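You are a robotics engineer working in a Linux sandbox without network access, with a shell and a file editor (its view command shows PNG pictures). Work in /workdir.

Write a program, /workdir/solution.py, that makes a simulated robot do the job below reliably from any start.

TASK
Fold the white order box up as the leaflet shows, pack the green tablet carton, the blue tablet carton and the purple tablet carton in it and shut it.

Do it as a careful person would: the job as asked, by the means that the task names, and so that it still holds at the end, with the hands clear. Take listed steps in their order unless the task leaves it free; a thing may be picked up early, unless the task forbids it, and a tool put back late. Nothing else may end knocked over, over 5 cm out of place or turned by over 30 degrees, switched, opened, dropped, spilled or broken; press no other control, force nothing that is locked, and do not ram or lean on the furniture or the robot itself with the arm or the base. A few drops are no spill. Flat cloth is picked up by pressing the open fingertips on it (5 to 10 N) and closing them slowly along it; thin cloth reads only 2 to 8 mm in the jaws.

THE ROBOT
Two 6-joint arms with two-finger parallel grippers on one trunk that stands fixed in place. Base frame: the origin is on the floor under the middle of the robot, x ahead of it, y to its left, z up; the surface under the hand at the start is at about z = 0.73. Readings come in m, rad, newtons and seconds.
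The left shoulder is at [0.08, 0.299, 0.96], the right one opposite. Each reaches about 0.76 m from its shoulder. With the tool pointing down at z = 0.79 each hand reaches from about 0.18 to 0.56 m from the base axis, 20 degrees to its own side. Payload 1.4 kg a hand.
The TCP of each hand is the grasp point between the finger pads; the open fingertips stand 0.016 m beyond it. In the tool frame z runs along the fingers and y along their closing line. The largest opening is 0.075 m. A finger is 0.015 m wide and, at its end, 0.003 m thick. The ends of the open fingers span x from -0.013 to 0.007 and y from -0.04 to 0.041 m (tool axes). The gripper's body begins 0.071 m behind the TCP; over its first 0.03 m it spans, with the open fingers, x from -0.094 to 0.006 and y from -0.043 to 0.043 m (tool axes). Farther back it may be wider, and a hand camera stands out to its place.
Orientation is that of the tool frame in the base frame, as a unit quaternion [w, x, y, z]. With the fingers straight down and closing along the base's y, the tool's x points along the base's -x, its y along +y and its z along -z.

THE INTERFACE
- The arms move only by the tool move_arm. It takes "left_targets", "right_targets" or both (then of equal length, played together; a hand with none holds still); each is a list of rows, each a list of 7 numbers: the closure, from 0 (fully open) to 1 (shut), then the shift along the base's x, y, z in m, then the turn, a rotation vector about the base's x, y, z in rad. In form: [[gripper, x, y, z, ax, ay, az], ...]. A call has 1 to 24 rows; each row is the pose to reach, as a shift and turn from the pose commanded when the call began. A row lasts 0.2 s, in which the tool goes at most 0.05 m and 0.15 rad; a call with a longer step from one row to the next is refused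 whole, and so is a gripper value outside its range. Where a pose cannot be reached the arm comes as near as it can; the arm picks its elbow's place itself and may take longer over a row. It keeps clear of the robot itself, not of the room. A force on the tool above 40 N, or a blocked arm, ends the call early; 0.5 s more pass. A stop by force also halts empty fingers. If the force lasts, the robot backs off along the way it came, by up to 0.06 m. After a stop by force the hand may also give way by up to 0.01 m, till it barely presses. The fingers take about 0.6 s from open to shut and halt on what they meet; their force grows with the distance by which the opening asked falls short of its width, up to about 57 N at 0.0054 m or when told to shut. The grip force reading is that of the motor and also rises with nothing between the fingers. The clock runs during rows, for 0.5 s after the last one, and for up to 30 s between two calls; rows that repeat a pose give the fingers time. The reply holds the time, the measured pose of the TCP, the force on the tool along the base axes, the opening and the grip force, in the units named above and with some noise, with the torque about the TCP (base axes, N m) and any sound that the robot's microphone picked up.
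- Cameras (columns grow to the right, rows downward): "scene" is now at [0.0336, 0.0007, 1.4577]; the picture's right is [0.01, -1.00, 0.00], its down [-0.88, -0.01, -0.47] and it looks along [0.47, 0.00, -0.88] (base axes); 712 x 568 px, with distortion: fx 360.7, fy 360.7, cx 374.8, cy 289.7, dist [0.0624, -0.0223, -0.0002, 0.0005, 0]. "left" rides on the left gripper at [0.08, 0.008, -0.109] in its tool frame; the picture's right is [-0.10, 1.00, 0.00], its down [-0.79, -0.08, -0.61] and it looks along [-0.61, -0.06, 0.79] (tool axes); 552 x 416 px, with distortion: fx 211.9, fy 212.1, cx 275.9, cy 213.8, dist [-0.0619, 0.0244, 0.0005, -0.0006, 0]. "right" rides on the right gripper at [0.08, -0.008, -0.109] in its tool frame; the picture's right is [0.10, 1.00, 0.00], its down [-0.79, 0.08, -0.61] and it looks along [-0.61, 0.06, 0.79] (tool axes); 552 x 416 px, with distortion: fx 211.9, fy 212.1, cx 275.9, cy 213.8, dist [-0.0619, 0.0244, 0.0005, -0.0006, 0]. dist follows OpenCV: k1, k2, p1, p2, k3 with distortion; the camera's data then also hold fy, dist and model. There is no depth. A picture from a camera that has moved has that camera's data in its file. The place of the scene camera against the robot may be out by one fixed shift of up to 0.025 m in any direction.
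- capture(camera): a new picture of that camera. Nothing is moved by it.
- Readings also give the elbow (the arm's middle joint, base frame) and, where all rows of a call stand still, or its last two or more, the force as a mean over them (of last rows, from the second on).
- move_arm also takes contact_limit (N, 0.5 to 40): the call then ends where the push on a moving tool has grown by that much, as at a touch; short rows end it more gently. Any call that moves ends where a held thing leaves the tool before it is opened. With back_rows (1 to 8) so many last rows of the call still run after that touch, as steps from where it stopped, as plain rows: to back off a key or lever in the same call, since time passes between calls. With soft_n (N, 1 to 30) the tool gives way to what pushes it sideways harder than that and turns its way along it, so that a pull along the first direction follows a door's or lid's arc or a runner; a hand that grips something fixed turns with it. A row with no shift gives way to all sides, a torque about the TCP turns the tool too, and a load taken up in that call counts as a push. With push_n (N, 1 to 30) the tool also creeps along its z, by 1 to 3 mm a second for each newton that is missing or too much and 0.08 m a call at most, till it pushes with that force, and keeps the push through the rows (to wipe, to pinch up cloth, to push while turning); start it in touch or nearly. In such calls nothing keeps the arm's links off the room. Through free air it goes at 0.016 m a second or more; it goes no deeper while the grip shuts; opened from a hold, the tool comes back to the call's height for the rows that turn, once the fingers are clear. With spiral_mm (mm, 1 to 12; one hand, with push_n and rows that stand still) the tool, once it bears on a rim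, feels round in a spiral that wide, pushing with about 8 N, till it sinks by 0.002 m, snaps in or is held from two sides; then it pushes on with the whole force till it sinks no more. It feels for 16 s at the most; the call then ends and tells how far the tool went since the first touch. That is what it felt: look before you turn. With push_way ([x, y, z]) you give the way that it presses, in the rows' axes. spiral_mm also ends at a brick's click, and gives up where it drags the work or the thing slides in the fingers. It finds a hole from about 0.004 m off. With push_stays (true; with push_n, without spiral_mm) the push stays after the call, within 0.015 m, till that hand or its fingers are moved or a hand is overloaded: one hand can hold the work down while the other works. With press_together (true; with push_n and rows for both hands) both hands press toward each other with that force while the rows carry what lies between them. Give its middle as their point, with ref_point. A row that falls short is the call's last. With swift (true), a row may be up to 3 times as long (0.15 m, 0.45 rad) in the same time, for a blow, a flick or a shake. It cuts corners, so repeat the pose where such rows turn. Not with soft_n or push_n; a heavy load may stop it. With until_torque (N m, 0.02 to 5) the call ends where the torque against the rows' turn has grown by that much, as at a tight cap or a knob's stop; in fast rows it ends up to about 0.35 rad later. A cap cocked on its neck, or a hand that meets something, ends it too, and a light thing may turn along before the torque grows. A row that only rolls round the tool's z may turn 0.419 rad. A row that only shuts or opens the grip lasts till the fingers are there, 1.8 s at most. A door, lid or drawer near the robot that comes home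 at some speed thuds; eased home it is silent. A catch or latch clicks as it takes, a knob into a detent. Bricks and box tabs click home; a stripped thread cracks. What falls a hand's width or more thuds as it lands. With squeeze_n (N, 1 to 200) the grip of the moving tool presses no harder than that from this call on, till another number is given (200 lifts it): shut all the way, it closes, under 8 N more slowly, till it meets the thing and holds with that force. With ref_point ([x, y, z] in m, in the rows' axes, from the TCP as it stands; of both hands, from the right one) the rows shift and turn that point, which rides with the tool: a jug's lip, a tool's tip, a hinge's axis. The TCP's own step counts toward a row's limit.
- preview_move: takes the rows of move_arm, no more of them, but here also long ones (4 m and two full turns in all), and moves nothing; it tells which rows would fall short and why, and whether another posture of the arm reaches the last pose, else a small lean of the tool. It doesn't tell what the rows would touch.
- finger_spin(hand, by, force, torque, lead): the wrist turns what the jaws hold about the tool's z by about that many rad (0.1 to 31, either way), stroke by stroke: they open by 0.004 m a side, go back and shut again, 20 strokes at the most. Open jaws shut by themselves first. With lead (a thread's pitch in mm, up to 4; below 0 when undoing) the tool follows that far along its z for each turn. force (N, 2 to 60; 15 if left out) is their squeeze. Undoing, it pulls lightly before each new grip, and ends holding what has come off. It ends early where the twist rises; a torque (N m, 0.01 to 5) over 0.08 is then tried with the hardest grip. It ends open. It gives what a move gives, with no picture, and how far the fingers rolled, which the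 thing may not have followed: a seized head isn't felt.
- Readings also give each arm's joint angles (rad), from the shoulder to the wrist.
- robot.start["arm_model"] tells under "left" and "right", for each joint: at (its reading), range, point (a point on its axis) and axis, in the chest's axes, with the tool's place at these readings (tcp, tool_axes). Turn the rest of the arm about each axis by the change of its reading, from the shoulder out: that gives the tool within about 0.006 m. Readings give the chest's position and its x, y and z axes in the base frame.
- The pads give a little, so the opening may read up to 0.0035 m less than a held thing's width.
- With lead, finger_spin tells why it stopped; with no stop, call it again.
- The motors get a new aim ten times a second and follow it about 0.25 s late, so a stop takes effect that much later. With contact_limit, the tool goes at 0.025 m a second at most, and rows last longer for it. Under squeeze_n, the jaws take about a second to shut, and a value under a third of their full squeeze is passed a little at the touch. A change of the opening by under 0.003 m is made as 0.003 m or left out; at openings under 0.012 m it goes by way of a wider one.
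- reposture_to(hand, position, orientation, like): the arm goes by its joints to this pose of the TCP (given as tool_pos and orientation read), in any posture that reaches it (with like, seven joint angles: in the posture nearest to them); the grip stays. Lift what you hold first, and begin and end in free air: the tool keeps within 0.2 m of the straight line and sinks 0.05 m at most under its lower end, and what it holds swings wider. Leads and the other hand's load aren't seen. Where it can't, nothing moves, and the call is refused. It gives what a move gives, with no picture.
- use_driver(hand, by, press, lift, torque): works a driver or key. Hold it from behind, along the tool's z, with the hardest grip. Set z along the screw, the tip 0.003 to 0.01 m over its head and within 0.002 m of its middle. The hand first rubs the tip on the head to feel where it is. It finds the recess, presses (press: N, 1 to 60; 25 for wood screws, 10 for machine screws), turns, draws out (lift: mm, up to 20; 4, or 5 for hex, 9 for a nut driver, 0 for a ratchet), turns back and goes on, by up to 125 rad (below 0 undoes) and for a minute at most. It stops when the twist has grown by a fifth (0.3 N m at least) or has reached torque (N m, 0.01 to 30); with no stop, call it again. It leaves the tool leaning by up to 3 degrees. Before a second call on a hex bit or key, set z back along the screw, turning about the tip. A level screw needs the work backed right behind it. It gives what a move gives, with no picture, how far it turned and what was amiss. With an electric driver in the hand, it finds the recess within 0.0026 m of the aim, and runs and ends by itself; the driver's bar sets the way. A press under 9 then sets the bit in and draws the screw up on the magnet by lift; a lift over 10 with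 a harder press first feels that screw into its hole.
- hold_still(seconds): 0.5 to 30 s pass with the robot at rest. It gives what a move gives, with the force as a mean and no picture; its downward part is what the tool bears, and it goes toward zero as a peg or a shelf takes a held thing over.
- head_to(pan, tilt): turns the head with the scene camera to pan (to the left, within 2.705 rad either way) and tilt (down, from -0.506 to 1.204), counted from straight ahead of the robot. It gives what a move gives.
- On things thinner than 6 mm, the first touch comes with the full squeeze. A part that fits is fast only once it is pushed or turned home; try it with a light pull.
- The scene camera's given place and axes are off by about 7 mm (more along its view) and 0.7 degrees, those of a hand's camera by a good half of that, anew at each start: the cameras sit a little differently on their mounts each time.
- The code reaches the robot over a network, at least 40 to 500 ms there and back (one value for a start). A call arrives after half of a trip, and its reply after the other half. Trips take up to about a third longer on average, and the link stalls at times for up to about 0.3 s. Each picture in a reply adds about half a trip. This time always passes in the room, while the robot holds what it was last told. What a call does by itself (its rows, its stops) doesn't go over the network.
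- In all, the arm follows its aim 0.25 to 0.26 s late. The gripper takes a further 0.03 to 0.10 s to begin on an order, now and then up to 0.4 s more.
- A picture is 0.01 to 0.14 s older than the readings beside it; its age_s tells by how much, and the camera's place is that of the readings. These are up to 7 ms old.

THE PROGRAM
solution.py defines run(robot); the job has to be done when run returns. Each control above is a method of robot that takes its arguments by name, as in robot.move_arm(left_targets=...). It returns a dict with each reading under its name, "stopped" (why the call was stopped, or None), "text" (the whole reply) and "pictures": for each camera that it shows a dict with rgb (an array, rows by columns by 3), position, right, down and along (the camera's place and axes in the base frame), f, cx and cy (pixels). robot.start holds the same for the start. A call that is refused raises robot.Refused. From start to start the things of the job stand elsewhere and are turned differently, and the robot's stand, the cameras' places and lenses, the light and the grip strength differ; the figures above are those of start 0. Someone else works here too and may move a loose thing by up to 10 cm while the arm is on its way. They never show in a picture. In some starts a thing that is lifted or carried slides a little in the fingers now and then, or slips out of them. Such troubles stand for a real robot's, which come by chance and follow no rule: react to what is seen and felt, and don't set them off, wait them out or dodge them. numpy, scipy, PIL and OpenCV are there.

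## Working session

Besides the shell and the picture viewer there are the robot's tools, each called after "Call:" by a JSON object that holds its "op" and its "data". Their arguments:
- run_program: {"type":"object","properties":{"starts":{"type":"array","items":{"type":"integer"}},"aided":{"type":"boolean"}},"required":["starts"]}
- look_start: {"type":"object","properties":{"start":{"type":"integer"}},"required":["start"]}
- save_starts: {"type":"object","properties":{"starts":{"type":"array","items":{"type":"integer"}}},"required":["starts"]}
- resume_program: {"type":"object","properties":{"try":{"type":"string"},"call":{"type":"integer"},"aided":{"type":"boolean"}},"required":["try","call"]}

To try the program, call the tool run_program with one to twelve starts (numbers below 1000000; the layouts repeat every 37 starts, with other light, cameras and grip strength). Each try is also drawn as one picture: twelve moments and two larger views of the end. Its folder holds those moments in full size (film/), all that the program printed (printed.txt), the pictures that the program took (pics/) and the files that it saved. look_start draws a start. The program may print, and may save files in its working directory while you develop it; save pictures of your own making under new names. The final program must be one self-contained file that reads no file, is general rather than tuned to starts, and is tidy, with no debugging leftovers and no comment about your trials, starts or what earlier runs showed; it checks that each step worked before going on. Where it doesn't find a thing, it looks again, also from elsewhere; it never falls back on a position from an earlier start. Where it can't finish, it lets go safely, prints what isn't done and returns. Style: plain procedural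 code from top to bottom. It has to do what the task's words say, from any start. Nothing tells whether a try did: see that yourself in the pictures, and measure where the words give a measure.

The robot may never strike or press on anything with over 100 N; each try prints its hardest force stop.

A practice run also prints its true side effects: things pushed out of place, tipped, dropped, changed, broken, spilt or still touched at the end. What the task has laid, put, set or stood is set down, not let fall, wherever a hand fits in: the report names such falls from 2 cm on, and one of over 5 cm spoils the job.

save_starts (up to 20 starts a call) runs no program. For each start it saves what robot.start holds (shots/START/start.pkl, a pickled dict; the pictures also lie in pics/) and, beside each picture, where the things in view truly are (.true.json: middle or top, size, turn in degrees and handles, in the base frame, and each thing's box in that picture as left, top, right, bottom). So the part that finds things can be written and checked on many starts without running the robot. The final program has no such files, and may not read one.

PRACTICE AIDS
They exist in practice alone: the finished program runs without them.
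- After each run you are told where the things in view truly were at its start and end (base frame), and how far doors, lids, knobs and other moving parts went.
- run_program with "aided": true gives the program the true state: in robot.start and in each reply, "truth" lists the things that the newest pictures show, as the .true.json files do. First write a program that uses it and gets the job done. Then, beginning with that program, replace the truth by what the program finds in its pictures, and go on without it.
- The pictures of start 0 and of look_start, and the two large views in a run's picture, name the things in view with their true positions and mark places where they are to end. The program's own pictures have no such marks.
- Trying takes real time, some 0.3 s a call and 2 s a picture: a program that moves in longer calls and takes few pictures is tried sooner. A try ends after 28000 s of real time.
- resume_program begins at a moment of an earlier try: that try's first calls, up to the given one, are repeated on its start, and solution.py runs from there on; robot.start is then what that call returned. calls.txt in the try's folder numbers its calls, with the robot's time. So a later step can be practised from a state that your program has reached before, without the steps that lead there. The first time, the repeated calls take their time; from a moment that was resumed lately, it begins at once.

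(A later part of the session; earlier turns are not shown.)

```bash
cd /workdir; cat c2.py
```

```text
# ---------------------------------------------------------------- the box's shape

def mirrored(outline):
    return [(-x, y) for x, y in outline[::-1]]


def symmetric(half):
    return half + mirrored(half)


CARD = 0.003
SIDE = [(86.5, -53.3), (127.2, -53.3), (127.2, 53.3), (86.5, 53.3)]
FRONT_EAR = [(88.7, -53.3), (88.7, -105.5), (115, -105.5), (125, -86), (125, -53.3)]
BACK_EAR = [(125.2, 53.3), (125.2, 79), (115, 99.3), (88.9, 99.3), (88.9, 53.3)]
WING = [(82, 101), (88, 102.7), (94, 106.3), (101, 113.7), (108.5, 125), (115, 139), (115, 179.3), (82, 192.3)]
SLOT = [(29.4, -52), (29.4, -48), (65, -48), (65, -52)]
SLOTS = [SLOT, mirrored(SLOT)]
# Each panel on the flat blank (mm; x to the box's right, y toward the lid):
# what it hangs on, a point of its crease, the way from the crease into it, and its outline.
PANELS = {
    'floor': (None, (0, 0), (0, 1), symmetric([(86.5, -56.5), (86.5, 56.5)])),
    'right side': ('floor', (86.5, 0), (1, 0), SIDE),
    'left side': ('floor', (-86.5, 0), (-1, 0), mirrored(SIDE)),
    'right front ear': ('right side', (107, -53.3), (0, -1), FRONT_EAR),
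    'left front ear': ('left side', (-107, -53.3), (0, -1), mirrored(FRONT_EAR)),
    'right back ear': ('right side', (107, 53.3), (0, 1), BACK_EAR),
    'left back ear': ('left side', (-107, 53.3), (0, 1), mirrored(BACK_EAR)),
    'front wall': ('floor', (0, -56.5), (0, -1), symmetric([(86.5, -97.6), (86.5, -56.5)])),
    'wall top': ('front wall', (0, -97.6), (0, -1), symmetric([(83.3, -104.4), (83.3, -97.6)])),
    'inner wall': ('wall top', (0, -104.4), (0, -1), symmetric(
        [(29.5, -142.2), (31, -145.3), (63.5, -145.3), (65, -142.2), (80.5, -142.2), (83.2, -104.4)])),
    'back wall': ('floor', (0, 56.5), (0, 1), symmetric([(86.5, 56.5), (86.5, 96.5), (82, 97.6)])),
    'lid': ('back wall', (0, 97.6), (0, 1), symmetric([(82, 97.6), (82, 199), (76.5, 200.6)])),
    'right lid wing': ('lid', (82, 159), (1, 0), WING),
    'left lid wing': ('lid', (-82, 159), (-1, 0), mirrored(WING)),
    'lid flap': ('lid', (0, 200.6), (0, 1), symmetric([(76.5, 200.6), (65.5, 233.3)])),
}
NAMES = list(PANELS)

# One Kalman filter holds the box (x, y, turn and the 14 fold angles), the error of the scene camera
# and, for each arm, the lasting and the momentary errors of its joints.
BOX, SCENE = slice(0, 17), slice(17, 23)
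ARM = {'left': slice(23, 35), 'right': slice(35, 47)}
FOLD = {name: 2 + i for i, name in enumerate(NAMES) if i}


def angle(name):
    return S.mean[FOLD[name]]


def expect(index, value, spread):
    """Replace what the filter holds at index by a new guess."""
    index = np.arange(len(S.mean))[index].reshape(-1)
    S.mean[index] = value
    S.cov[index, :] = S.cov[:, index] = 0
    S.cov[index, index] = np.square(spread)


def loosen(shift, degrees):
    """The box may have slid by about so much."""
    S.cov[:3, :3] += np.diag([shift, shift, degrees]) ** 2


def apart(first, second):
    """How far two places (x, y, turn) differ, a turn counting as its way at 0.1 m."""
    return np.hypot(np.linalg.norm(first[:2] - second[:2]), 0.1 * np.radians(wrap(first[2] - second[2])))


def on_box(box, x, y, z):
    """The point that lies x, y mm from the middle of the box's floor and z mm over the table."""
    return np.array([box[0], box[1], TABLE]) + about(UP, box[2]) @ np.array([x, y, z]) / 1000


def panel_frames(box):
    """For each panel, the turn and the shift that take the flat blank to where it is."""
    R, t = [about(UP, box[2])], [np.array([box[0], box[1], TABLE + CARD / 2])]
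    for fold, (parent, crease, (x, y), _) in zip(box[3:], list(PANELS.values())[1:]):
        j, crease = NAMES.index(parent), np.array([*crease, 0]) / 1000
        K = np.array([[0, 0, -x], [0, 0, -y], [x, y, 0]])
        F = np.eye(3) + sind(fold) * K + (1 - cosd(fold)) * K @ K
        R.append(R[j] @ F)
        t.append(t[j] + R[j] @ (crease - F @ crease))
    return np.array(R), np.array(t)


def panel_corners(box):
    return [np.c_[np.array(panel[3]) / 1000, np.zeros(len(panel[3]))] @ R.T + t
            for panel, R, t in zip(PANELS.values(), *panel_frames(box))]


def cut_edge_points():
    """Points along all cut edges of the blank: panel number, x, y and the outward direction."""
    points = []
    for k, panel in enumerate(PANELS.values()):
        others = [np.float32(PANELS[name][3]) for name in NAMES if name != NAMES[k]]
        for outline in [panel[3]] + (SLOTS if k == 0 else []):
            for a, b in zip(np.array(outline, float), np.roll(outline, -1, 0)):
                length = np.linalg.norm(b - a)
                out = (b - a)[::-1] * [1, -1] / length
                count = int(length / 4 + 0.5)
                for p in a + np.outer((np.arange(count) + 0.5) / count, b - a):
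                    if all(cv2.pointPolygonTest(o, tuple(p + 0.7 * out), False) <= 0 for o in others):
                        points.append((k, *p / 1000, *out))
    return np.array(points)


EDGE = cut_edge_points()
OWNER = EDGE[:, 0].astype(int)


def inside(outline, p):
    a = np.array(outline) / 1000
    b = np.roll(a, -1, 0)
    x, y = p[:, :1], p[:, 1:2]
    crossing = a[:, 0] + (y - a[:, 1]) * (b[:, 0] - a[:, 0]) / (b[:, 1] - a[:, 1] + 1e-12)
    return (((a[:, 1] > y) != (b[:, 1] > y)) & (x < crossing)).sum(1) % 2 == 1


def ray_hits(eye, points, R, t):
    """For each panel, where the rays from the eye to the points meet it: 1 at the point, inf if missed."""
    hits = np.full((len(R), len(points)), np.inf)
    for k, panel in enumerate(PANELS.values()):
        start, way = (eye - t[k]) @ R[k], (points - eye) @ R[k]
        share = (np.sign(start[2]) * CARD / 2 - start[2]) / (way[:, 2] + 1e-12)
        p = start + share[:, None] * way
        met = (share > 0) & inside(panel[3], p)
        if k == 0:
            met &= ~inside(SLOTS[0], p) & ~inside(SLOTS[1], p)
        hits[k, met] = share[met]
    return hits


# ---------------------------------------------------------------- pictures

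def project(view, points):
    d = (points - view.at) @ view.R
    x, y = np.moveaxis(d[..., :2] / np.maximum(d[..., 2:], 1e-3), -1, 0)
    k1, k2, p1, p2, k3 = view.dist
    r = np.minimum(x * x + y * y, 3)
    s = 1 + r * (k1 + r * (k2 + r * k3))
    uv = np.stack([x * s + 2 * p1 * x * y + p2 * (r + 2 * x * x), y * s + p1 * (r + 2 * y * y) + 2 * p2 * x * y], -1)
    return uv * view.focal + view.middle


def sample(image, uv):
    flat = np.clip(uv.reshape(-1, uv.shape[-2], 2), -9999, 9999).astype(np.float32)
    return cv2.remap(image, flat[..., 0], flat[..., 1], cv2.INTER_LINEAR).reshape(uv.shape[:-1] + image.shape[2:])


def nudged(view, nudge):
    R = turn(nudge[3:])
    return changed(view, at=view.pivot + nudge[:3] + R @ (view.at - view.pivot), R=R @ view.R, pivot=view.pivot + nudge[:3])


def develop(picture):
    """A picture as brightness, warmth of colour and a mask of what the dark robot doesn't hide."""
    u, _, v = np.linalg.svd(np.array([picture['right'], picture['down'], picture['along']], float).T)
    rgb = cv2.GaussianBlur(picture['rgb'].astype(np.float32), (0, 0), 0.7) + 6
    light = np.log(rgb.mean(2))
    dark = cv2.morphologyEx(np.uint8(light < np.percentile(light, 90) - 0.95), cv2.MORPH_OPEN, np.ones((5, 5)))
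    at = np.array(picture['position'], float)
    return SimpleNamespace(at=at, pivot=at, R=u @ v, dist=picture['dist'], focal=np.array([picture['f'], picture['fy']]),
                           middle=np.array([picture['cx'], picture['cy']]), rgb=rgb, light=light,
                           warm=np.log(rgb[..., 0] / rgb[..., 2]), seen=1 - np.float32(cv2.dilate(dark, np.ones((7, 7)))))


# The outline of a fingertip as its hand's camera sees it: a point (mm; y from the pad outward)
# and a direction out of the finger, in tool axes.
FINGERTIP = np.array([(x, 0.3, z, 0, -1, 0) for x, z in ((4, 16), (1, 16), (-2, 16), (-4.5, 16), (-7.5, 14), (-10, 11.5))]
                     + [(7, y, z, 0, 1, 0.3) for y, z in ((2.8, 13), (3.4, 10), (4.1, 6), (4.8, 2), (5.6, -3), (6.6, -8))]
                     + [(6.6, 1.7, 15.4, 0.8, 0, 0.6)] * 3) / 1000
MOUNT_SHIFTS = np.stack(np.meshgrid(*[np.arange(-9, 9.1, 0.6) / 1000] * 3), -1).reshape(-1, 3)


def mount_shift(hand, view, p, R):
    """Where the camera truly sits on the hand (read at p, R), from where its pictures show the open fingertips."""
    if opening(hand) > OPEN - 0.5 and S.mount_looks[hand] < 8:
        tips = np.vstack([(FINGERTIP + [0, OPEN / 2000, 0, 0, 0, 0]) * [1, s, 1, 1, s, 1] for s in (1, -1)])
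        outside, within = (sample(view.light, project(view, (tips[:, :3] + s * tips[:, 3:] - MOUNT_SHIFTS[:, None]) @ R.T + p))
                           for s in (0.9, -0.9))
        S.mount_score[hand] += np.clip(outside - within, -1, 1).sum(1)
        S.mount_looks[hand] += 1
    score = S.mount_score[hand] / max(S.mount_looks[hand], 1) - dot(MOUNT_SHIFTS, MOUNT_SHIFTS) / 0.015 ** 2
    weight = np.exp((score - score.max()) * 2)
    return weight @ MOUNT_SHIFTS / weight.sum()


def picture(camera):
    """A new picture, placed as well as is known, and how the filter's state moves that camera."""
    wait()
    view = develop(S.robot.capture(camera=camera)['pictures'][camera])
    link = np.zeros((23, len(S.mean)))
    link[:17, BOX] = np.eye(17)
    if camera == 'scene':
        link[17:, SCENE] = np.eye(6)
        return changed(nudged(view, S.mean[SCENE]), link=link, camera=camera)
    p, R = read_pose(camera)
    mount_at, mount_R = S.mount.setdefault(camera, ((view.at - p) @ R, R.T @ view.R))
    R = view.R @ mount_R.T
    p = view.at - R @ mount_at
    mount_at = mount_at + mount_shift(camera, view, p, R)
    expect(slice(ARM[camera].start + 6, ARM[camera].stop), 0, np.radians([0.15, 0.15, 0.2, 0.35, 0.35, 0.3]))
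    p, R, J = pose_for(camera, joints_for(camera, p, R) + joint_error(camera))
    link[17:, ARM[camera]] = np.hstack([J, J])
    return changed(view, at=p + R @ mount_at, pivot=p, R=R @ mount_R, link=link, camera=camera)


def visible(view, points):
    d = (points - view.at) @ view.R
    return (np.hypot(d[..., 0], d[..., 1]) < 1.7 * d[..., 2]) & (sample(view.seen, project(view, points)) > 0.99)


def ground_grid(centre, reach, step):
    x, y = np.meshgrid(*[c + np.arange(-round(reach / step), round(reach / step) + 1) * step for c in centre[:2]], indexing='ij')
    return np.stack([x, y, np.full_like(x, TABLE)], -1)


def add_whiteness(view, box):
    """Rate each pixel from 0 (as warm as the table, or dark) to 1 (as neutral as the card)."""
    ground = ground_grid(box, 0.26, 0.008).reshape(-1, 3)
    ground = ground[visible(view, ground) & (np.hypot(*(ground[:, :2] - box[:2]).T) < 0.26)]
    if len(ground) < 50:
        view.white = 0 * view.light
        return
    warm, light = (sample(image, project(view, ground)) for image in (view.warm, view.light))
    bright = light > np.percentile(light, 90) - 0.5
    table = np.percentile(warm[bright], 93)
    for _ in range(3):
        table = np.median(warm[bright & (warm > table - 0.09)])
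    card = bright & (warm < table - 0.13) & (warm > table - 0.42)
    card = np.median(warm[card]) if card.sum() > 20 else table - 0.25
    lit = np.clip((view.light - np.percentile(light, 80) + 1.1) / 0.5, 0, 1)
    view.white = np.float32(np.clip((table - view.warm) / (table - card), 0, 1) * lit)
    view.levels = table, card


def edge_places(box, face):
    R, t = panel_frames(box)
    return np.einsum('nij,nj->ni', R[OWNER], np.c_[EDGE[:, 1:3], face * CARD / 2]) + t[OWNER]


def contour(view, box):
    """The cut edges as the view would show them: pixel, direction across and how much each counts."""
    R, t = panel_frames(box)
    face = np.sign(dot(view.at - t, R[:, :, 2]))[OWNER]
    points = edge_places(box, face)
    normal = R[OWNER, :, 2]
    out = np.einsum('nij,nj->ni', R[OWNER, :, :2], EDGE[:, 3:])
    uv = project(view, points)
    along = project(view, points + 0.001 * np.cross(normal, out)) - uv
    size = np.linalg.norm(along, axis=1)
    across = along[:, ::-1] * [1, -1] / (size[:, None] + 1e-9)
    spread = dot(project(view, points + 0.001 * out) - uv, across)
    across *= np.sign(spread)[:, None]
    beside = points + out * (0.0015 / np.maximum(abs(spread), 0.3))[:, None]
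    hits = ray_hits(view.at, np.vstack([points, beside]), R, t)
    hits[np.tile(OWNER, 2), np.arange(2 * len(points))] = np.inf
    before, behind = hits.min(0).reshape(2, -1)
    cut_shows = dot(project(view, points - (face * CARD)[:, None] * normal) - uv, across) > 0.8
    weight = ((before > 0.985) & visible(view, points)) * np.minimum(size * 4, 3) / 3
    return SimpleNamespace(uv=uv, across=across, face=face, weight=weight, plain=np.isinf(behind) | cut_shows)


def edge_strength(view, edges, reach, span):
    """How much the picture looks like each edge at each offset across it."""
    offsets = np.arange(-reach - span, reach + span + 0.01, 0.5)
    lines = edges.uv[:, None] + offsets[:, None] * edges.across[:, None]
    m = int(2 * span)
    kernel = np.r_[np.ones(m), 0, -np.ones(m)][None] / m
    white, light = (cv2.filter2D(sample(image, lines), -1, kernel)[:, m:-m] for image in (view.white, view.light))
    clear = cv2.erode(np.float32(sample(view.seen, lines) > 0.99), np.ones((1, 2 * m + 1)))[:, m:-m]
    shade = np.where(edges.plain, 0.5, 1)[:, None] * np.minimum(abs(light) * 4, 0.6)
    return offsets[m:-m], np.maximum(white, shade) * clear


def agreement(view, box, reach=1):
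    """For each edge point, its weight and how well the picture bears it out."""
    edges = contour(view, box)
    return edges.weight, np.minimum(edge_strength(view, edges, reach, 1.5)[1].max(1), 0.5) * 2


def fit(view, guess, prior, reaches):
    """Pull the box and the camera (17 + 6 numbers) from the guess onto the edges in the picture."""
    start = np.r_[S.mean[BOX], np.zeros(6)]
    state = np.r_[guess, np.zeros(23 - len(guess))]
    probes = np.r_[1e-4, 1e-4, np.full(15, 0.05), np.full(3, 1e-4), np.full(3, 5e-4)]
    for reach in reaches:
        edges = contour(nudged(view, state[17:]), state[BOX])
        offsets, strength = edge_strength(view, edges, reach, max(1.5, reach // 5))
        J = np.stack([dot(project(nudged(view, s[17:]), edge_places(s[BOX], edges.face)) - edges.uv, edges.across)
                      for s in state + np.diag(probes)], 1) / probes
        change = np.zeros(23)
        for width in np.maximum(reach * np.array([0.7, 0.5, 0.35, 0.25]), 0.8):
            vote = np.maximum(strength - 0.12, 0) ** 2 * np.exp(-0.5 * ((offsets - (J @ change)[:, None]) / width) ** 2)
            total = vote.sum(1)
            weighted = J.T * edges.weight * total / (total + 0.15) / (width ** 2 + 1) / 3
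            information = weighted @ J
            pull = np.linalg.solve(np.eye(23) + information @ prior,
                                   weighted @ (vote @ offsets / (total + 1e-9) + J @ (state - start)))
            change = start + prior @ pull - state
        state = state + change
    weight, match = agreement(nudged(view, state[17:]), state[BOX])
    return SimpleNamespace(state=state, pull=pull, information=information, quality=weight @ match / (weight.sum() + 10),
                           score=weight @ (match - 0.4))


def search(view, reach, turns):
    """The pose near the expected one at which the box's outline best covers the white in the picture."""
    step, box = 0.004, S.mean[BOX]
    ground = ground_grid(box, reach + 0.28, step)
    white = np.float32((2 * sample(view.white, project(view, ground)) - 1) * visible(view, ground))
    best = (-np.inf, box)
    for degrees in turns:
        turned = box + degrees * np.eye(17)[2]
        shape = np.zeros((141, 141), np.uint8)
        for corners in panel_corners(turned):
            shadow = view.at + (corners - view.at) * (view.at[2] - TABLE) / np.maximum(view.at[2] - corners[:, 2:], 0.02)
            cv2.fillPoly(shape, [np.int32(((shadow[:, 1::-1] - box[1::-1]) / step + 70) * 16)], 1, shift=4)
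        rim = np.ones((7, 7))
        pattern = 2.0 * shape - cv2.dilate(shape, rim) - 0.7 * cv2.erode(shape, rim)
        scores = cv2.matchTemplate(white, np.float32(pattern), cv2.TM_CCORR)
        shift = np.array(np.unravel_index(scores.argmax(), scores.shape)) - (len(scores) - 1) / 2
        if scores.max() > best[0]:
            best = (scores.max(), turned + np.r_[shift * step, np.zeros(15)])
    return best[1]


def scan(view, box, direction, values):
    """The box with the fold (a direction in its state) set to the value that the picture bears out best."""
    base = box - direction * (box @ (direction > 0))
    scores = []
    for value in values:
        weight, match = agreement(view, base + direction * value, 2)
        scores.append(weight @ (match - 0.4))
    return base + direction * values[np.argmax(scores)]


def believe(view, result):
    """Take a fit into the filter; gives the view with its camera put right."""
    spread = S.cov @ view.link.T
    S.mean = S.mean + spread @ result.pull
    S.cov = S.cov - spread @ np.linalg.solve(np.eye(23) + result.information @ view.link @ spread, result.information) @ spread.T
    S.cov = (S.cov + S.cov.T) / 2
    if view.camera != 'scene':
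        p, R = pose(view.camera)
        S.aim[view.camera] = changed(S.aim[view.camera], p=p, R=R)
    return nudged(view, result.state[17:])


def fold_direction(name):
    direction = np.zeros(17)
    if name == 'hem':
        direction[[FOLD['wall top'], FOLD['inner wall']]] = 0.6, 0.4
    else:
        direction[FOLD[name]] = 1
    return direction


def look(view, unsure=None, reach=0.12, turns=range(-40, 41, 4)):
    """Update the box from a picture; `unsure` names folds with the range in which each may lie.

    Gives the view, or None if the box isn't seen within reach of where it was expected.
    """
    add_whiteness(view, S.mean[BOX])
    loosen(0.0005, 0.2)
    S.cov[3:17, 3:17] += np.diag(S.mean[3:17] > 3) * 0.7 ** 2
    prior = view.link @ S.cov @ view.link.T
    result = max((fit(view, guess, prior, (12, 8, 4, 3, 2)) for guess in (S.mean[BOX], search(view, 0.03, range(-12, 13, 3)))),
                 key=lambda r: r.score)
    elsewhere = search(view, reach, turns)
    if apart(elsewhere, result.state) > 0.015:
        wide = np.diag(np.r_[0.1, 0.1, 30, np.zeros(20)]) ** 2
        moved = fit(view, elsewhere, prior + wide, (12, 8, 4, 3, 2))
        if moved.quality > 0.5 and moved.score > 1.15 * result.score + 5:
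            loosen(0.1, 30)
            result = moved
    for name, (low, high) in (unsure or {}).items():
        direction = fold_direction(name)
        box = scan(nudged(view, result.state[17:]), result.state[BOX], direction, np.arange(low, high + 1, 3))
        for index in np.flatnonzero(direction):
            expect(index, box[index], 10)
        result = fit(view, np.r_[box, result.state[17:]], view.link @ S.cov @ view.link.T, (6, 4, 3, 2))
    S.quality = result.quality  #dev
    return believe(view, result) if result.quality > 0.5 else None
```

```bash
cd /workdir; cat c3.py c4.py
```

```text
# ---------------------------------------------------------------- the cartons in a picture

# The colours of the cartons' bands, the table and the card against the white of a label (logs of red, green and blue).
BANDS = {'green': (-0.78, -0.32, -0.61), 'blue': (-0.8, -0.53, -0.21), 'purple': (-0.4, -0.8, -0.57)}
BEIGE, CARD_WHITE = (-0.28, -0.34, -0.49), (-0.2, -0.2, -0.24)
CARTON_TOP = 0.017


def tone(log_rgb):
    """A colour with most of its brightness taken out."""
    return np.float32(log_rgb - 0.75 * np.mean(log_rgb, -1, keepdims=True))


def carton_pattern(name, ground, window, degrees, slant, step):
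    """How the carton shows on the plane of its top (half band, half label, with its sides), and which part counts."""
    pattern, mask = np.array(ground), False
    for depth, colour in ((1, (-0.6, -0.62, -0.66)), (0.5, np.add(BANDS[name], -0.4)), (0, None)):
        x, y = np.moveaxis(((window - depth * slant) @ about(UP, degrees))[..., :2] * 1000, -1, 0)
        within = np.minimum(36 - abs(x), 20 - abs(y))
        on, band = (np.clip(0.5 + mm / step / 1000, 0, 1)[..., None] for mm in (within, y))
        pattern = (1 - on) * pattern + on * (colour if depth else band * BANDS[name])
        mask = mask | (within > -7 + 4 * depth)
    return tone(pattern), np.float32(mask)


def in_box_frame(place):
    """A place (x, y, turn) as seen from the box, in mm and degrees."""
    return np.r_[(place[:2] - S.mean[:2]) @ about(UP, S.mean[2])[:2, :2] * 1000, wrap(place[2] - S.mean[2])]


def over_box(place):
    x, y, _ = in_box_frame(place)
    return abs(x) < 90 and -100 < y < 200


def match_carton(view, name, centre, reach, turns, step):
    """How well, and where near the centre (x, y, turn), the picture shows the carton."""
    top = ground_grid(centre, reach + 0.06, step) + CARTON_TOP * UP
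    image = sample(tone(np.log(view.rgb)), project(view, top))
    window = ground_grid((0, 0), 0.06, step)
    edge = len(window) // 2
    slant = np.clip((view.at - np.r_[centre[:2], 0]) / (view.at[2] - TABLE), -1.3, 1.3) * CARTON_TOP
    ground = CARD_WHITE if reach < 0.05 and over_box(centre) else BEIGE
    best = (-1, centre)
    for degrees in centre[2] + np.array(turns):
        pattern, mask = carton_pattern(name, ground, window, degrees, slant, step)
        pattern = (pattern - pattern[mask > 0].mean(0)) * mask[..., None]
        sums = cv2.filter2D(image, -1, mask)
        spread = cv2.filter2D(dot(image, image), -1, mask) - dot(sums, sums) / mask.sum()
        scores = 2 * cv2.matchTemplate(image, pattern, cv2.TM_CCORR) / (spread[edge:-edge, edge:-edge] + np.square(pattern).sum())
        i, j = np.unravel_index(scores.argmax(), scores.shape)
        if scores[i, j] > best[0]:
            best = (scores[i, j], np.r_[top[i + edge, j + edge, :2], degrees])
    return best


def band_shows(view, name, place):
    """Whether a band of the carton's colour lies at the place, with its label beside it and an end either way."""
    patch = ground_grid((0, 0), 0.004, 0.002).reshape(-1, 3) + (CARTON_TOP - TABLE) * UP
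    band, *round_it = (np.log(sample(view.rgb, project(view, on_box(place, x, y, 0) + patch * [long, 1, 1] @ about(UP, place[2]).T))).mean(0)
                       for x, y, long in ((0, 10, 7), (0, -10, 7), (52, 10, 1), (-52, 10, 1)))
    hue, contrast = BANDS[name] - np.mean(BANDS[name]), band - round_it
    hue, contrast = hue / np.linalg.norm(hue), contrast - contrast.mean(1, keepdims=True)
    return (contrast @ hue).min() > 0.1 and contrast[0] @ hue > 0.85 * np.linalg.norm(contrast[0])


def find_carton(view, name, place, reach, swing=180):
    """The carton's place (x, y, turn) within a reach and a swing of the given one, or None."""
    least = 0.65 if reach > 0.05 else 0.5
    for reach, swing, degrees, step in ((reach, swing, 15, 0.004), (0.024, swing, 10, 0.003), (0.005, 7, 2, 0.001)):
        score, place = match_carton(view, name, place, reach, range(-swing, swing + 1, degrees), step)
    S.quality = score  #dev
    return place if score > least and band_shows(view, name, place) else None


# ---------------------------------------------------------------- the table and what stands on it

CELL = 0.01
GROUND = ground_grid((0.35, 0), 0.75, CELL)
HEIGHTS = np.arange(46) * CELL


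def cell_of(points):
    return (points[..., :2] - GROUND[0, 0, :2]) / CELL


def look_up(field, points):
    """The value of a map of the table (or of the room over it) at the points."""
    cells = np.concatenate([cell_of(points), (points[..., 2:3] - TABLE) / CELL][:field.ndim - 1], -1)
    return ndimage.map_coordinates(field, np.moveaxis(cells, -1, 0), order=1, mode='nearest')


def hull(cells):
    return cv2.fillConvexPoly(np.zeros(cells.shape, np.uint8), cv2.convexHull(np.argwhere(cells.T)), 1) > 0


def grown(cells, by):
    return ndimage.distance_transform_edt(~cells) <= by / CELL


def covered_by(outlines):
    cells = np.zeros(GROUND.shape[:2], np.uint8)
    for corners in outlines:
        cv2.fillPoly(cells, [np.int32(cell_of(corners)[:, ::-1] * 16)], 1, shift=4)
    return cells > 0


def carton_corners(place):
    return np.array([on_box(place, x, y, 0) for x, y in ((36, 20), (-36, 20), (-36, -20), (36, -20))])


def survey(view):
    """From a scene picture: how far each place is from the table's edge, and from what may stand on the table."""
    known = grown(covered_by(panel_corners(S.mean[BOX])), 0.015)
    for place in S.cartons.values():
        known |= grown(covered_by([carton_corners(place)]), 0.02)
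    uv = project(view, GROUND)
    colour = sample(np.log(cv2.blur(view.rgb, (3, 3))), uv)
    warm = colour[..., 0] - colour[..., 2]
    near = grown(known, 0.05) & ~known
    off = colour - np.median(colour[near & (warm > np.percentile(warm[near], 85) - 0.06)], 0)
    lighter, tinted = off.mean(-1), np.linalg.norm(off - off.mean(-1, keepdims=True), axis=-1)
    seamless = cv2.morphologyEx(view.light, cv2.MORPH_CLOSE, np.ones((5, 5)))
    rough = sample(cv2.morphologyEx(seamless, cv2.MORPH_GRADIENT, np.ones((5, 5))), uv)
    beige = visible(view, GROUND) & (tinted < 0.055) & (abs(lighter + 0.15) < 0.6)
    parts = ndimage.label(ndimage.binary_opening(beige & (rough < 0.15) | known, np.ones((3, 3))))[0]
    table = np.isin(parts, parts[known & (parts > 0)]) & ~known
    table = ndimage.binary_closing(table | known & hull(table & near), np.ones((2, 2)))
    foot = view.at * [1, 1, 0]
    along_rays = np.array([look_up(np.float32(table), foot + (GROUND - foot) * share) > 0.5 for share in np.arange(0.5, 1, 0.02)])
    things = ndimage.binary_opening(~table & ~known & hull(table) & along_rays.any(0), np.ones((2, 2)))
    hidden = np.array([look_up(np.float32(table | known), foot + (GROUND - foot) / (1 - z / (view.at[2] - TABLE))) < 0.5 for z in HEIGHTS])
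    solid = np.moveaxis(things & np.logical_and.accumulate(hidden), 0, -1)
    solid[..., :4] |= ndimage.binary_opening(~table & ~known & ((lighter > 0.03) | (tinted > 0.3)) & (GROUND[..., 0] > 0.25), np.ones((3, 3)))[..., None]
    S.room = np.float32(ndimage.distance_transform_edt(~solid) - 0.5) * CELL
    S.footing = np.float32(ndimage.distance_transform_edt(table) - ndimage.distance_transform_edt(~table)) * CELL - CELL / 2
    S.dbg = table, solid.sum(-1)  #dev


def carton_distance(points):
    """How far the points are from the nearest carton that lies on the table."""
    distance = np.full(points.shape[:-1], 1.0)
    for place in S.cartons.values():
        beyond = abs((points - on_box(place, 0, 0, 0)) @ about(UP, place[2])) - [0.036, 0.02, CARTON_TOP]
        distance = np.minimum(distance, np.linalg.norm(np.maximum(beyond, 0), axis=-1) + np.minimum(beyond[..., :2].max(-1), 0))
    return distance


# ---------------------------------------------------------------- getting about

ORIGIN = np.zeros(3)
REST = {hand: np.array([1.25 * s, -0.1, 1.85, 1.3, 0, 0]) for hand, s in zip(HANDS, (1, -1))}
ENOUGH, AMPLE = 0.1, 0.24         # comfort, counted like a joint's distance from its limit in rad


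def tool_axes(z, x):
    x = x - z * dot(x, z)[..., None]
    x = x / np.linalg.norm(x, axis=-1, keepdims=True)
    return np.stack([x, np.cross(z, x), z], -1)


def from_plate(centres, radii):
    """How far spheres keep from the plate that the arms stand on."""
    return (np.stack([centres[..., 0] - 0.17, centres[..., 2] - 0.89, abs(centres[..., 1]) - 0.44]) - radii).max(0)


def comfort(hand, p, R, load):
    """The least room that the joints and the arm have along each of many paths (rows of poses)."""
    q = joints_for(hand, p, R)
    least = joint_margin(q).min(-1)
    rows = least > 0.05
    p, R, q, load = p[rows], R[rows], q[rows], np.broadcast_to(load, q.shape)[rows]
    centres, radii = spheres(hand, p, R, 60)
    room = np.minimum(from_plate(centres, radii), look_up(S.room, centres) - radii - 0.012)
    room = np.minimum(room, 2 * (carton_distance(centres) - radii)).min(-1)
    footing = look_up(S.footing, centres[..., :2, :]).min(-1) + (load[..., 2] > -5)
    least[rows] = np.minimum(least[rows], ENOUGH + np.minimum(5 * np.minimum(room, footing), joint_margin(q + give(hand, q, load))).min(-1))
    return least


def ease(paths, places):
    """The comfort of the hands' paths, laid out round the origin, when moved to each of the places (x, y, turn)."""
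    places = np.reshape(places, (-1, 3))
    T = about(UP, places[:, 2])[:, None]
    least = np.full(len(places), 1.0)
    for hand, path in paths.items():
        rows = least > 0.05
        p, R, load = (np.array([getattr(w, part) for w in path]) for part in ('p', 'R', 'load'))
        p = (T[rows] @ p[..., None])[..., 0] + places[rows, None] * [1, 1, 0]
        load = (T[rows, None] @ load.reshape(-1, 2, 3, 1)).reshape(*p.shape[:2], 6)
        least[rows] = np.minimum(least[rows], comfort(hand, p, T[rows] @ R, load))
    return least


def box_points(box):
    """Points all over the box's panels."""
    corners = panel_corners(box)
    return np.vstack([c.mean(0) + (np.vstack([c, (c + np.roll(c, 1, 0)) / 2]) - c.mean(0)) * share for c in corners for share in (1, 0.5)])


def joint_route(hand, *stops):
    """The TCP's poses on the way through the stops, which are joint angles."""
    q = np.vstack([np.linspace(a, b, 2 + int(abs(b - a).max() / 0.13))[1:] for a, b in zip(stops, stops[1:])])
    return pose_for(hand, np.vstack([stops[0], q]))[:2]


def travel(hand, goal):
    """Bring a free hand to the goal by the lowest route that keeps clear of everything."""
    def lifted(w, height):
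        w = raised(w, max(0, height - (w.p + w.R @ TIP)[2]))
        nearer = w.p + np.outer(np.arange(0, 0.3, 0.02), (SHOULDER[hand] - w.p) * [1, 1, 0])
        q = joints_for(hand, nearer, w.R[None])
        return np.clip(q[np.argmax(np.minimum(joint_margin(q), 0.1))], JOINT_LOW + 0.06, JOINT_HIGH - 0.06)

    def room_on(route):
        centres, radii = spheres(hand, *route)
        box = box_points(S.mean[BOX])
        return min((look_up(S.room, centres) - radii).min(), from_plate(centres, radii).min() + 0.02,
                   gap((centres, radii), spheres(other(hand), *pose(other(hand)))).min(),
                   gap((centres, radii), (box, np.zeros(len(box)))).min(), 0.025)

    if step_count(S.aim[hand], goal, 0.04, 0.3) > 1:
        ends = [(lifted(S.aim[hand], height), lifted(goal, height)) for height in (0.82, 0.86, 0.9, 0.94)]
        routes = [joint_route(hand, a, b) for a, b in ends]
        routes += [joint_route(hand, a, np.r_[a[0], REST[hand][1:]], np.r_[b[0], REST[hand][1:]], b) for a, b in ends[::2]]
        rooms = np.array([room_on(route) for route in routes])
        path = [changed(raised(goal, 0), p=p, R=R) for p, R in zip(*routes[np.argmax(rooms > rooms.max() - 0.004)])]
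        if rooms.max() < 0.01: note('tight travel', hand, rooms.round(3))  #dev
        go(hand, changed(path[0], jaws=S.aim[hand].jaws), *path[1:], goal, step=0.04, swing=0.14, free=True, squeeze_n=200)
    else:
        go(hand, goal, free=True, squeeze_n=200)


def at_rest(hand):
    return abs(read_joints(hand) - REST[hand]).max() < 0.25


def rest(*hands):
    for hand in hands:
        if not at_rest(hand):
            travel(hand, waypoint(*pose_for(hand, REST[hand])[:2], OPEN, at=ORIGIN))


def let_go(hand):
    """After a halt: open the jaws where they are and draw the hand back along its fingers."""
    for _ in range(3):
        try:
            forget_aim(hand)
            here = changed(S.aim[hand], jaws=min(opening(hand) + 25, OPEN) if opening(hand) > 1.5 else 0)
            go(hand, here, here, changed(here, p=here.p + 0.015 * UP - 0.035 * here.R[:, 2]), squeeze_n=200)
            return
        except Halted:
            pass


def let_go_of_all():
    for hand in sorted(HANDS, key=lambda hand: abs(S.aim[hand].load[2])):
        if not at_rest(hand):
            let_go(hand)
    loosen(0.01, 3)


def side_views():
    """Pictures of the table from the scene camera and then from the hands, one after the other."""
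    rest(*HANDS)
    yield picture('scene')
    for hand in HANDS:
        for share in (1, 0.3, -0.4):
            travel(hand, waypoint(*pose_for(hand, REST[hand] * [share, 1, 1, 1, 1, 1])[:2], OPEN, at=ORIGIN))
            yield picture(hand)
        rest(hand)


def find_box():
    """Look for the box all over the table."""
    for view in side_views():
        expect(slice(0, 3), [0.4, 0, S.mean[2]], [0.3, 0.3, 180])
        view = look(view, reach=0.25, turns=range(-180, 180, 4))
        if view:
            return view
    raise Stuck("the box can't be seen")


def see_box(hand, unsure=None):
    if not look(picture(hand), unsure):
        find_box()
        raise Moved


def approach(hand, goal, unsure=None):
    """Bring a hand near the box and make sure that the box is still there."""
    before = S.mean[:3].copy()
    travel(hand, goal)
    see_box(hand, unsure)
    if apart(before, S.mean) > 0.03:
        raise Moved


def crease_frame(box, crease, way, facing):
    """A vertical plane across a crease: its origin, the way outward, and the way to the hand's camera."""
    out = about(UP, box[2]) @ np.array([*way, 0])
    return SimpleNamespace(origin=on_box(box, *crease, 0), out=out, along=facing * np.cross(UP, out))


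def straddle(frame, r, z, tilt, jaws, finger=0, force=(0, 0), bears=None, squeeze=0):
    """The jaws across a crease, with one fingertip (1 outer, -1 inner) r mm outward and z mm over the table.

    A positive tilt leans the hand inward. The force (outward, up) acts on that fingertip, or at `bears`
    between the two; the jaws are told to shut by `squeeze` mm more than they can.
    """
    R = tool_axes(sind(tilt) * frame.out - cosd(tilt) * UP, frame.along)
    half = R[:, 1] * np.sign(R[:, 1] @ frame.out) * jaws / 2000
    middle = frame.origin + (r * frame.out + z * UP) / 1000 - finger * half
    lever = (finger if bears is None else bears) * half
    return waypoint(middle + lever, R, jaws - squeeze, force[0] * frame.out + force[1] * UP, TIP + lever @ R)


def fingertip(hand, frame, finger):
    """Where one fingertip is in a crease's plane (mm outward, mm up)."""
    p, R = pose(hand)
    tip = p + R @ TIP + finger * R[:, 1] * np.sign(R[:, 1] @ frame.out) * opening(hand) / 2000 - frame.origin
    return np.array([tip @ frame.out, tip[2]]) * 1000


def grip(hand, w, force):
    """Shut the jaws at the waypoint and tell how far apart they stay."""
    go(hand, changed(w, jaws=0), squeeze_n=force)
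    wait(1)
    note('grip', round(opening(hand), 1))  #dev
    return opening(hand)


# ---------------------------------------------------------------- dragging a thing with a fingertip

def leaning_axes(hand, points):
    """The hand's axes for pressing on the points; it leans the more the farther they are."""
    back = (SHOULDER[hand] - points) * [1, 1, 0]
    far = np.linalg.norm(back, axis=-1, keepdims=True)
    lean = np.interp(far, (0.38, 0.53, 0.66), (0, 30, 50))
    return tool_axes(-sind(lean) * back / far - cosd(lean) * UP, np.cross(UP, back) * np.sign(SHOULDER[hand][1]))


def drag_ease(hand, points):
    R = leaning_axes(hand, points)[:, None].repeat(2, 1)
    return comfort(hand, points[:, None] + [[0, 0, 0], [0, 0, 0.06]] - R @ TIP, R, np.array([0, 0, -6.0, 0, 0, 0]))


def over_point(hand, point, height=0.07, jaws=OPEN):
    return waypoint(point + height * UP, leaning_axes(hand, point), jaws)


def drag(hand, points):
    """Press the shut fingers on the first point and draw what lies under them through the others."""
    go(hand, *[over_point(hand, points[0], 0.07, 0)] * 2, over_point(hand, points[0], 0.01, 0), free=True)
    ahead = np.gradient(points, axis=0)
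    pulls = 3.5 * ahead / (np.linalg.norm(ahead, axis=1, keepdims=True) + 1e-9)
    path = [waypoint(point, leaning_axes(hand, point), 0, pull - 6 * UP) for point, pull in zip(points, pulls)]
    go(hand, over_point(hand, points[0], 0, 0), waypoint(points[0], path[0].R, 0, -6 * UP), *path,
       waypoint(points[-1], path[-1].R, 0, -6 * UP), step=0.01)
    go(hand, over_point(hand, points[-1], 0, 0), over_point(hand, points[-1], 0.07, 0), over_point(hand, points[-1]))


# ---------------------------------------------------------------- bringing the box to where a job can be done

WALLS = {'right side': ((86.5, 0), (1, 0)), 'left side': ((-86.5, 0), (-1, 0)), 'front wall': ((0, -53), (0, -1))}
BALANCE = (0, 44, 3)       # the point by which the flat blank is dragged


def wall_grip(box, name, facing, z, jaws, r=0):
    return straddle(crease_frame(box, *WALLS[name], facing), r, z, 0, jaws)


def grip_outline(hand, name, facing):
    return {hand: [wall_grip(ORIGIN, name, facing, z, 45) for z in (17, 60)]}


def from_here(places):
    """A planned row of places, made to begin where the box truly is."""
    return places + np.linspace(1, 0, len(places))[:, None] * (S.mean[:3] - places[0])


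def slide_box(hand, name, facing, places=None):
    """Take the box by a standing wall, which sets that wall upright, and slide it through the places."""
    lean, z = 20 * cosd(angle(name)), 24 if S.packed else 17
    approach(hand, wall_grip(S.mean[BOX], name, facing, 60, OPEN, lean))
    box = S.mean[:3].copy()
    places = [box] if places is None else from_here(places)
    go(hand, wall_grip(box, name, facing, 60, 45, lean), wall_grip(box, name, facing, z, 45, lean), free=True)
    held = 1 < grip(hand, wall_grip(box, name, facing, z, 0), 40) < 14
    if held:
        box = places[-1]
        go(hand, *[wall_grip(place, name, facing, z + 1, 0) for place in places], wall_grip(box, name, facing, z, 0), step=0.015)
    go(hand, *[wall_grip(box, name, facing, z, 45, lean)] * 3, wall_grip(box, name, facing, 60, 45, lean),
       wall_grip(box, name, facing, 60, OPEN, lean), squeeze_n=200)
    expect(slice(0, 3), box, [0.006, 0.006, 3])
    if held and 'front' not in S.done:
        expect(FOLD[name], 82, 2)
        S.done.add('upright ' + name)
    see_box(hand)


def drag_box(hand, places):
    approach(hand, over_point(hand, on_box(places[0], *BALANCE)))
    drag(hand, np.array([on_box(place, *BALANCE) for place in from_here(places)]))
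    expect(slice(0, 3), places[-1], [0.015, 0.015, 8])
    see_box(hand)


def spread_out(points, places):
    """Points given for the box at the origin, with the box at each of the places."""
    return points @ about(UP, -places[:, 2]) + places[:, None] * [1, 1, 0]


def lying_ease(places):
    """How well the box would lie at each place: on the table and clear of other things."""
    points = box_points(np.r_[ORIGIN, S.mean[3:17]])
    points = spread_out(points[np.unique((points[:, :2] / 0.02).round(), axis=0, return_index=True)[1]], places)
    room = np.minimum(np.minimum(look_up(S.room, points), carton_distance(points)) - 0.01, points[..., 0] - 0.12).min(1)
    spine = spread_out(np.array([on_box(ORIGIN, 0, y, 0) for y in (0, 70, 150)]), places)
    return ENOUGH + 5 * np.minimum(room, (look_up(S.footing, spine) - [0.02, 0.02, -0.04]).min(1))


def way(job, action, arguments, paths, turn=None):
    """One way of doing a job: what to call, the hands' paths round the box, and about how the box has to be turned."""
    return SimpleNamespace(job=job, action=action, arguments=arguments, paths=paths, turn=turn)


def way_ease(way, places):
    value = np.zeros(len(places))
    rows = abs(wrap(places[:, 2] - way.turn)) < 35 if way.turn is not None else value == 0
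    value[rows] = ease(way.paths, places[rows])
    return value


def lack(value):
    return np.where(value > ENOUGH, np.maximum(AMPLE - value, 0) / (AMPLE - ENOUGH), np.inf)


def first_leg(ways):
    """The first leg of the cheapest trip to a place where one of the ways is open.

    Gives how to hold the box and the places to lead it through, or None if it had best stay.
    """
    axes = [at + 0.02 * np.arange(min(int((low - at) / 0.02), 0) - 1, max(int((high - at) / 0.02), 0) + 2)
            for at, low, high in zip(S.mean, (0.24, -0.3), (0.6, 0.3))]
    grid = np.stack(np.meshgrid(*axes, S.mean[2] + np.arange(0, 360, 15), indexing='ij'), -1)
    places, number = grid.reshape(-1, 3), np.arange(grid.size // 3).reshape(grid.shape[:3])
    start = abs(places - S.mean[:3]).sum(1).argmin()
    lying = lying_ease(places)
    lying += np.maximum(ENOUGH + 0.05 - lying[start], 0) * (np.linalg.norm((places - S.mean[:3])[:, :2], axis=1) < 0.09)
    allowed = np.intersect1d(np.flatnonzero(lying > ENOUGH), number[1:-1, 1:-1])

    holds = [(hand, name, facing) for hand in HANDS for name in WALLS if angle(name) > 50 and (name in S.done or 'front' in S.done)
             for facing in (1, -1)] + [(hand, None, None) for hand in HANDS if not S.packed]
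    edges = []
    for layer, (hand, name, facing) in enumerate(holds, 1):
        cost = np.full(len(places), np.inf)
        value = (ease(grip_outline(hand, name, facing), places[allowed]) if name else
                 drag_ease(hand, spread_out(on_box(ORIGIN, *BALANCE)[None], places[allowed])[:, 0]))
        cost[allowed] = (0.4 if name else 1) * (1 + 2 * lack(value + 0.02) + 2 * lack(lying[allowed]))
        held, offset = np.flatnonzero(cost < np.inf), layer * len(places)
        edges += [(held, held + offset, cost[held] + (14 if name else 30)), (held + offset, held, cost[held])]
        for step in np.argwhere(np.ones((3, 3, 3))) - 1:
            if step.any() and (name or not step[2]):
                beside = np.roll(number, step, (0, 1, 2)).ravel()[held]
                edges.append((held + offset, beside + offset, cost[beside] * np.linalg.norm(step)))
    source, target, cost = map(np.concatenate, zip(*edges))
    size = (len(holds) + 1) * len(places)
    graph = sparse.csr_matrix((cost[cost < np.inf], (source[cost < np.inf], target[cost < np.inf])), (size, size))
    cost, previous = dijkstra(graph, indices=start, return_predecessors=True)

    ends = np.flatnonzero(cost[:len(places)] < np.inf)
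    lacks = {}
    for way in ways:
        lacks[way.job] = np.minimum(lacks.get(way.job, np.inf), lack(way_ease(way, places[ends])))
    lacks = np.array(list(lacks.values()))
    total = cost[ends] + 40 * lacks.min(0) + 8 * lack(lying[ends]) + np.minimum(40 * lacks, 22).sum(0) - np.minimum(40 * lacks.min(0), 22)
    if total.min() == np.inf:
        raise Stuck('there is no room for the ' + ways[0].job)
    route = [ends[total.argmin()]]
    while route[0] != start:
        route.insert(0, previous[route[0]])
    note('plan', ways[0].job, round(total.min()), places[route[-1]].round(2), 'legs', sum(n < len(places) for n in route) - 1)  #dev
    if len(route) > 1:
        leg = places[np.array(route[1:[node < len(places) for node in route].index(True, 1)]) % len(places)]
        leg[:, 2] = np.unwrap(leg[:, 2], period=360)
        for _ in range(2):
            leg[1:-1] = (leg[:-2] + 2 * leg[1:-1] + leg[2:]) / 4
        return holds[route[1] // len(places) - 1], leg


def bring(ways):
    """Give the best of the ways if the box lies well for it; else move the box one leg on and raise Moved."""
    values = [way_ease(way, S.mean[None, :3])[0] for way in ways]
    leg = first_leg(ways) if max(values) < AMPLE - 0.05 else None
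    if not leg:
        note('way', ways[np.argmax(values)].arguments, round(max(values), 2))  #dev
        return ways[np.argmax(values)]
    (hand, name, facing), places = leg
    note('leg', hand, name and name + '.', facing, places[-1].round(2))  #dev
    rest(other(hand))
    if name:
        slide_box(hand, name, facing, places)
    else:
        drag_box(hand, places)
    raise Moved


def work_through(ways):
    """Do each of the jobs that the ways stand for, trying again until it is seen to be done."""
    for _ in range(10 + 6 * len({way.job for way in ways})):
        ways = [way for way in ways if way.job not in S.done]
        if not ways:
            return
        try:
            way = bring(ways)
            rest(*[hand for hand in HANDS if hand not in way.paths])
            if way.action(*way.arguments):
                S.done.add(way.job)
        except Moved:
            pass
        except Halted:
            let_go_of_all()
    raise Stuck('the ' + ways[0].job + " didn't stay folded")
```

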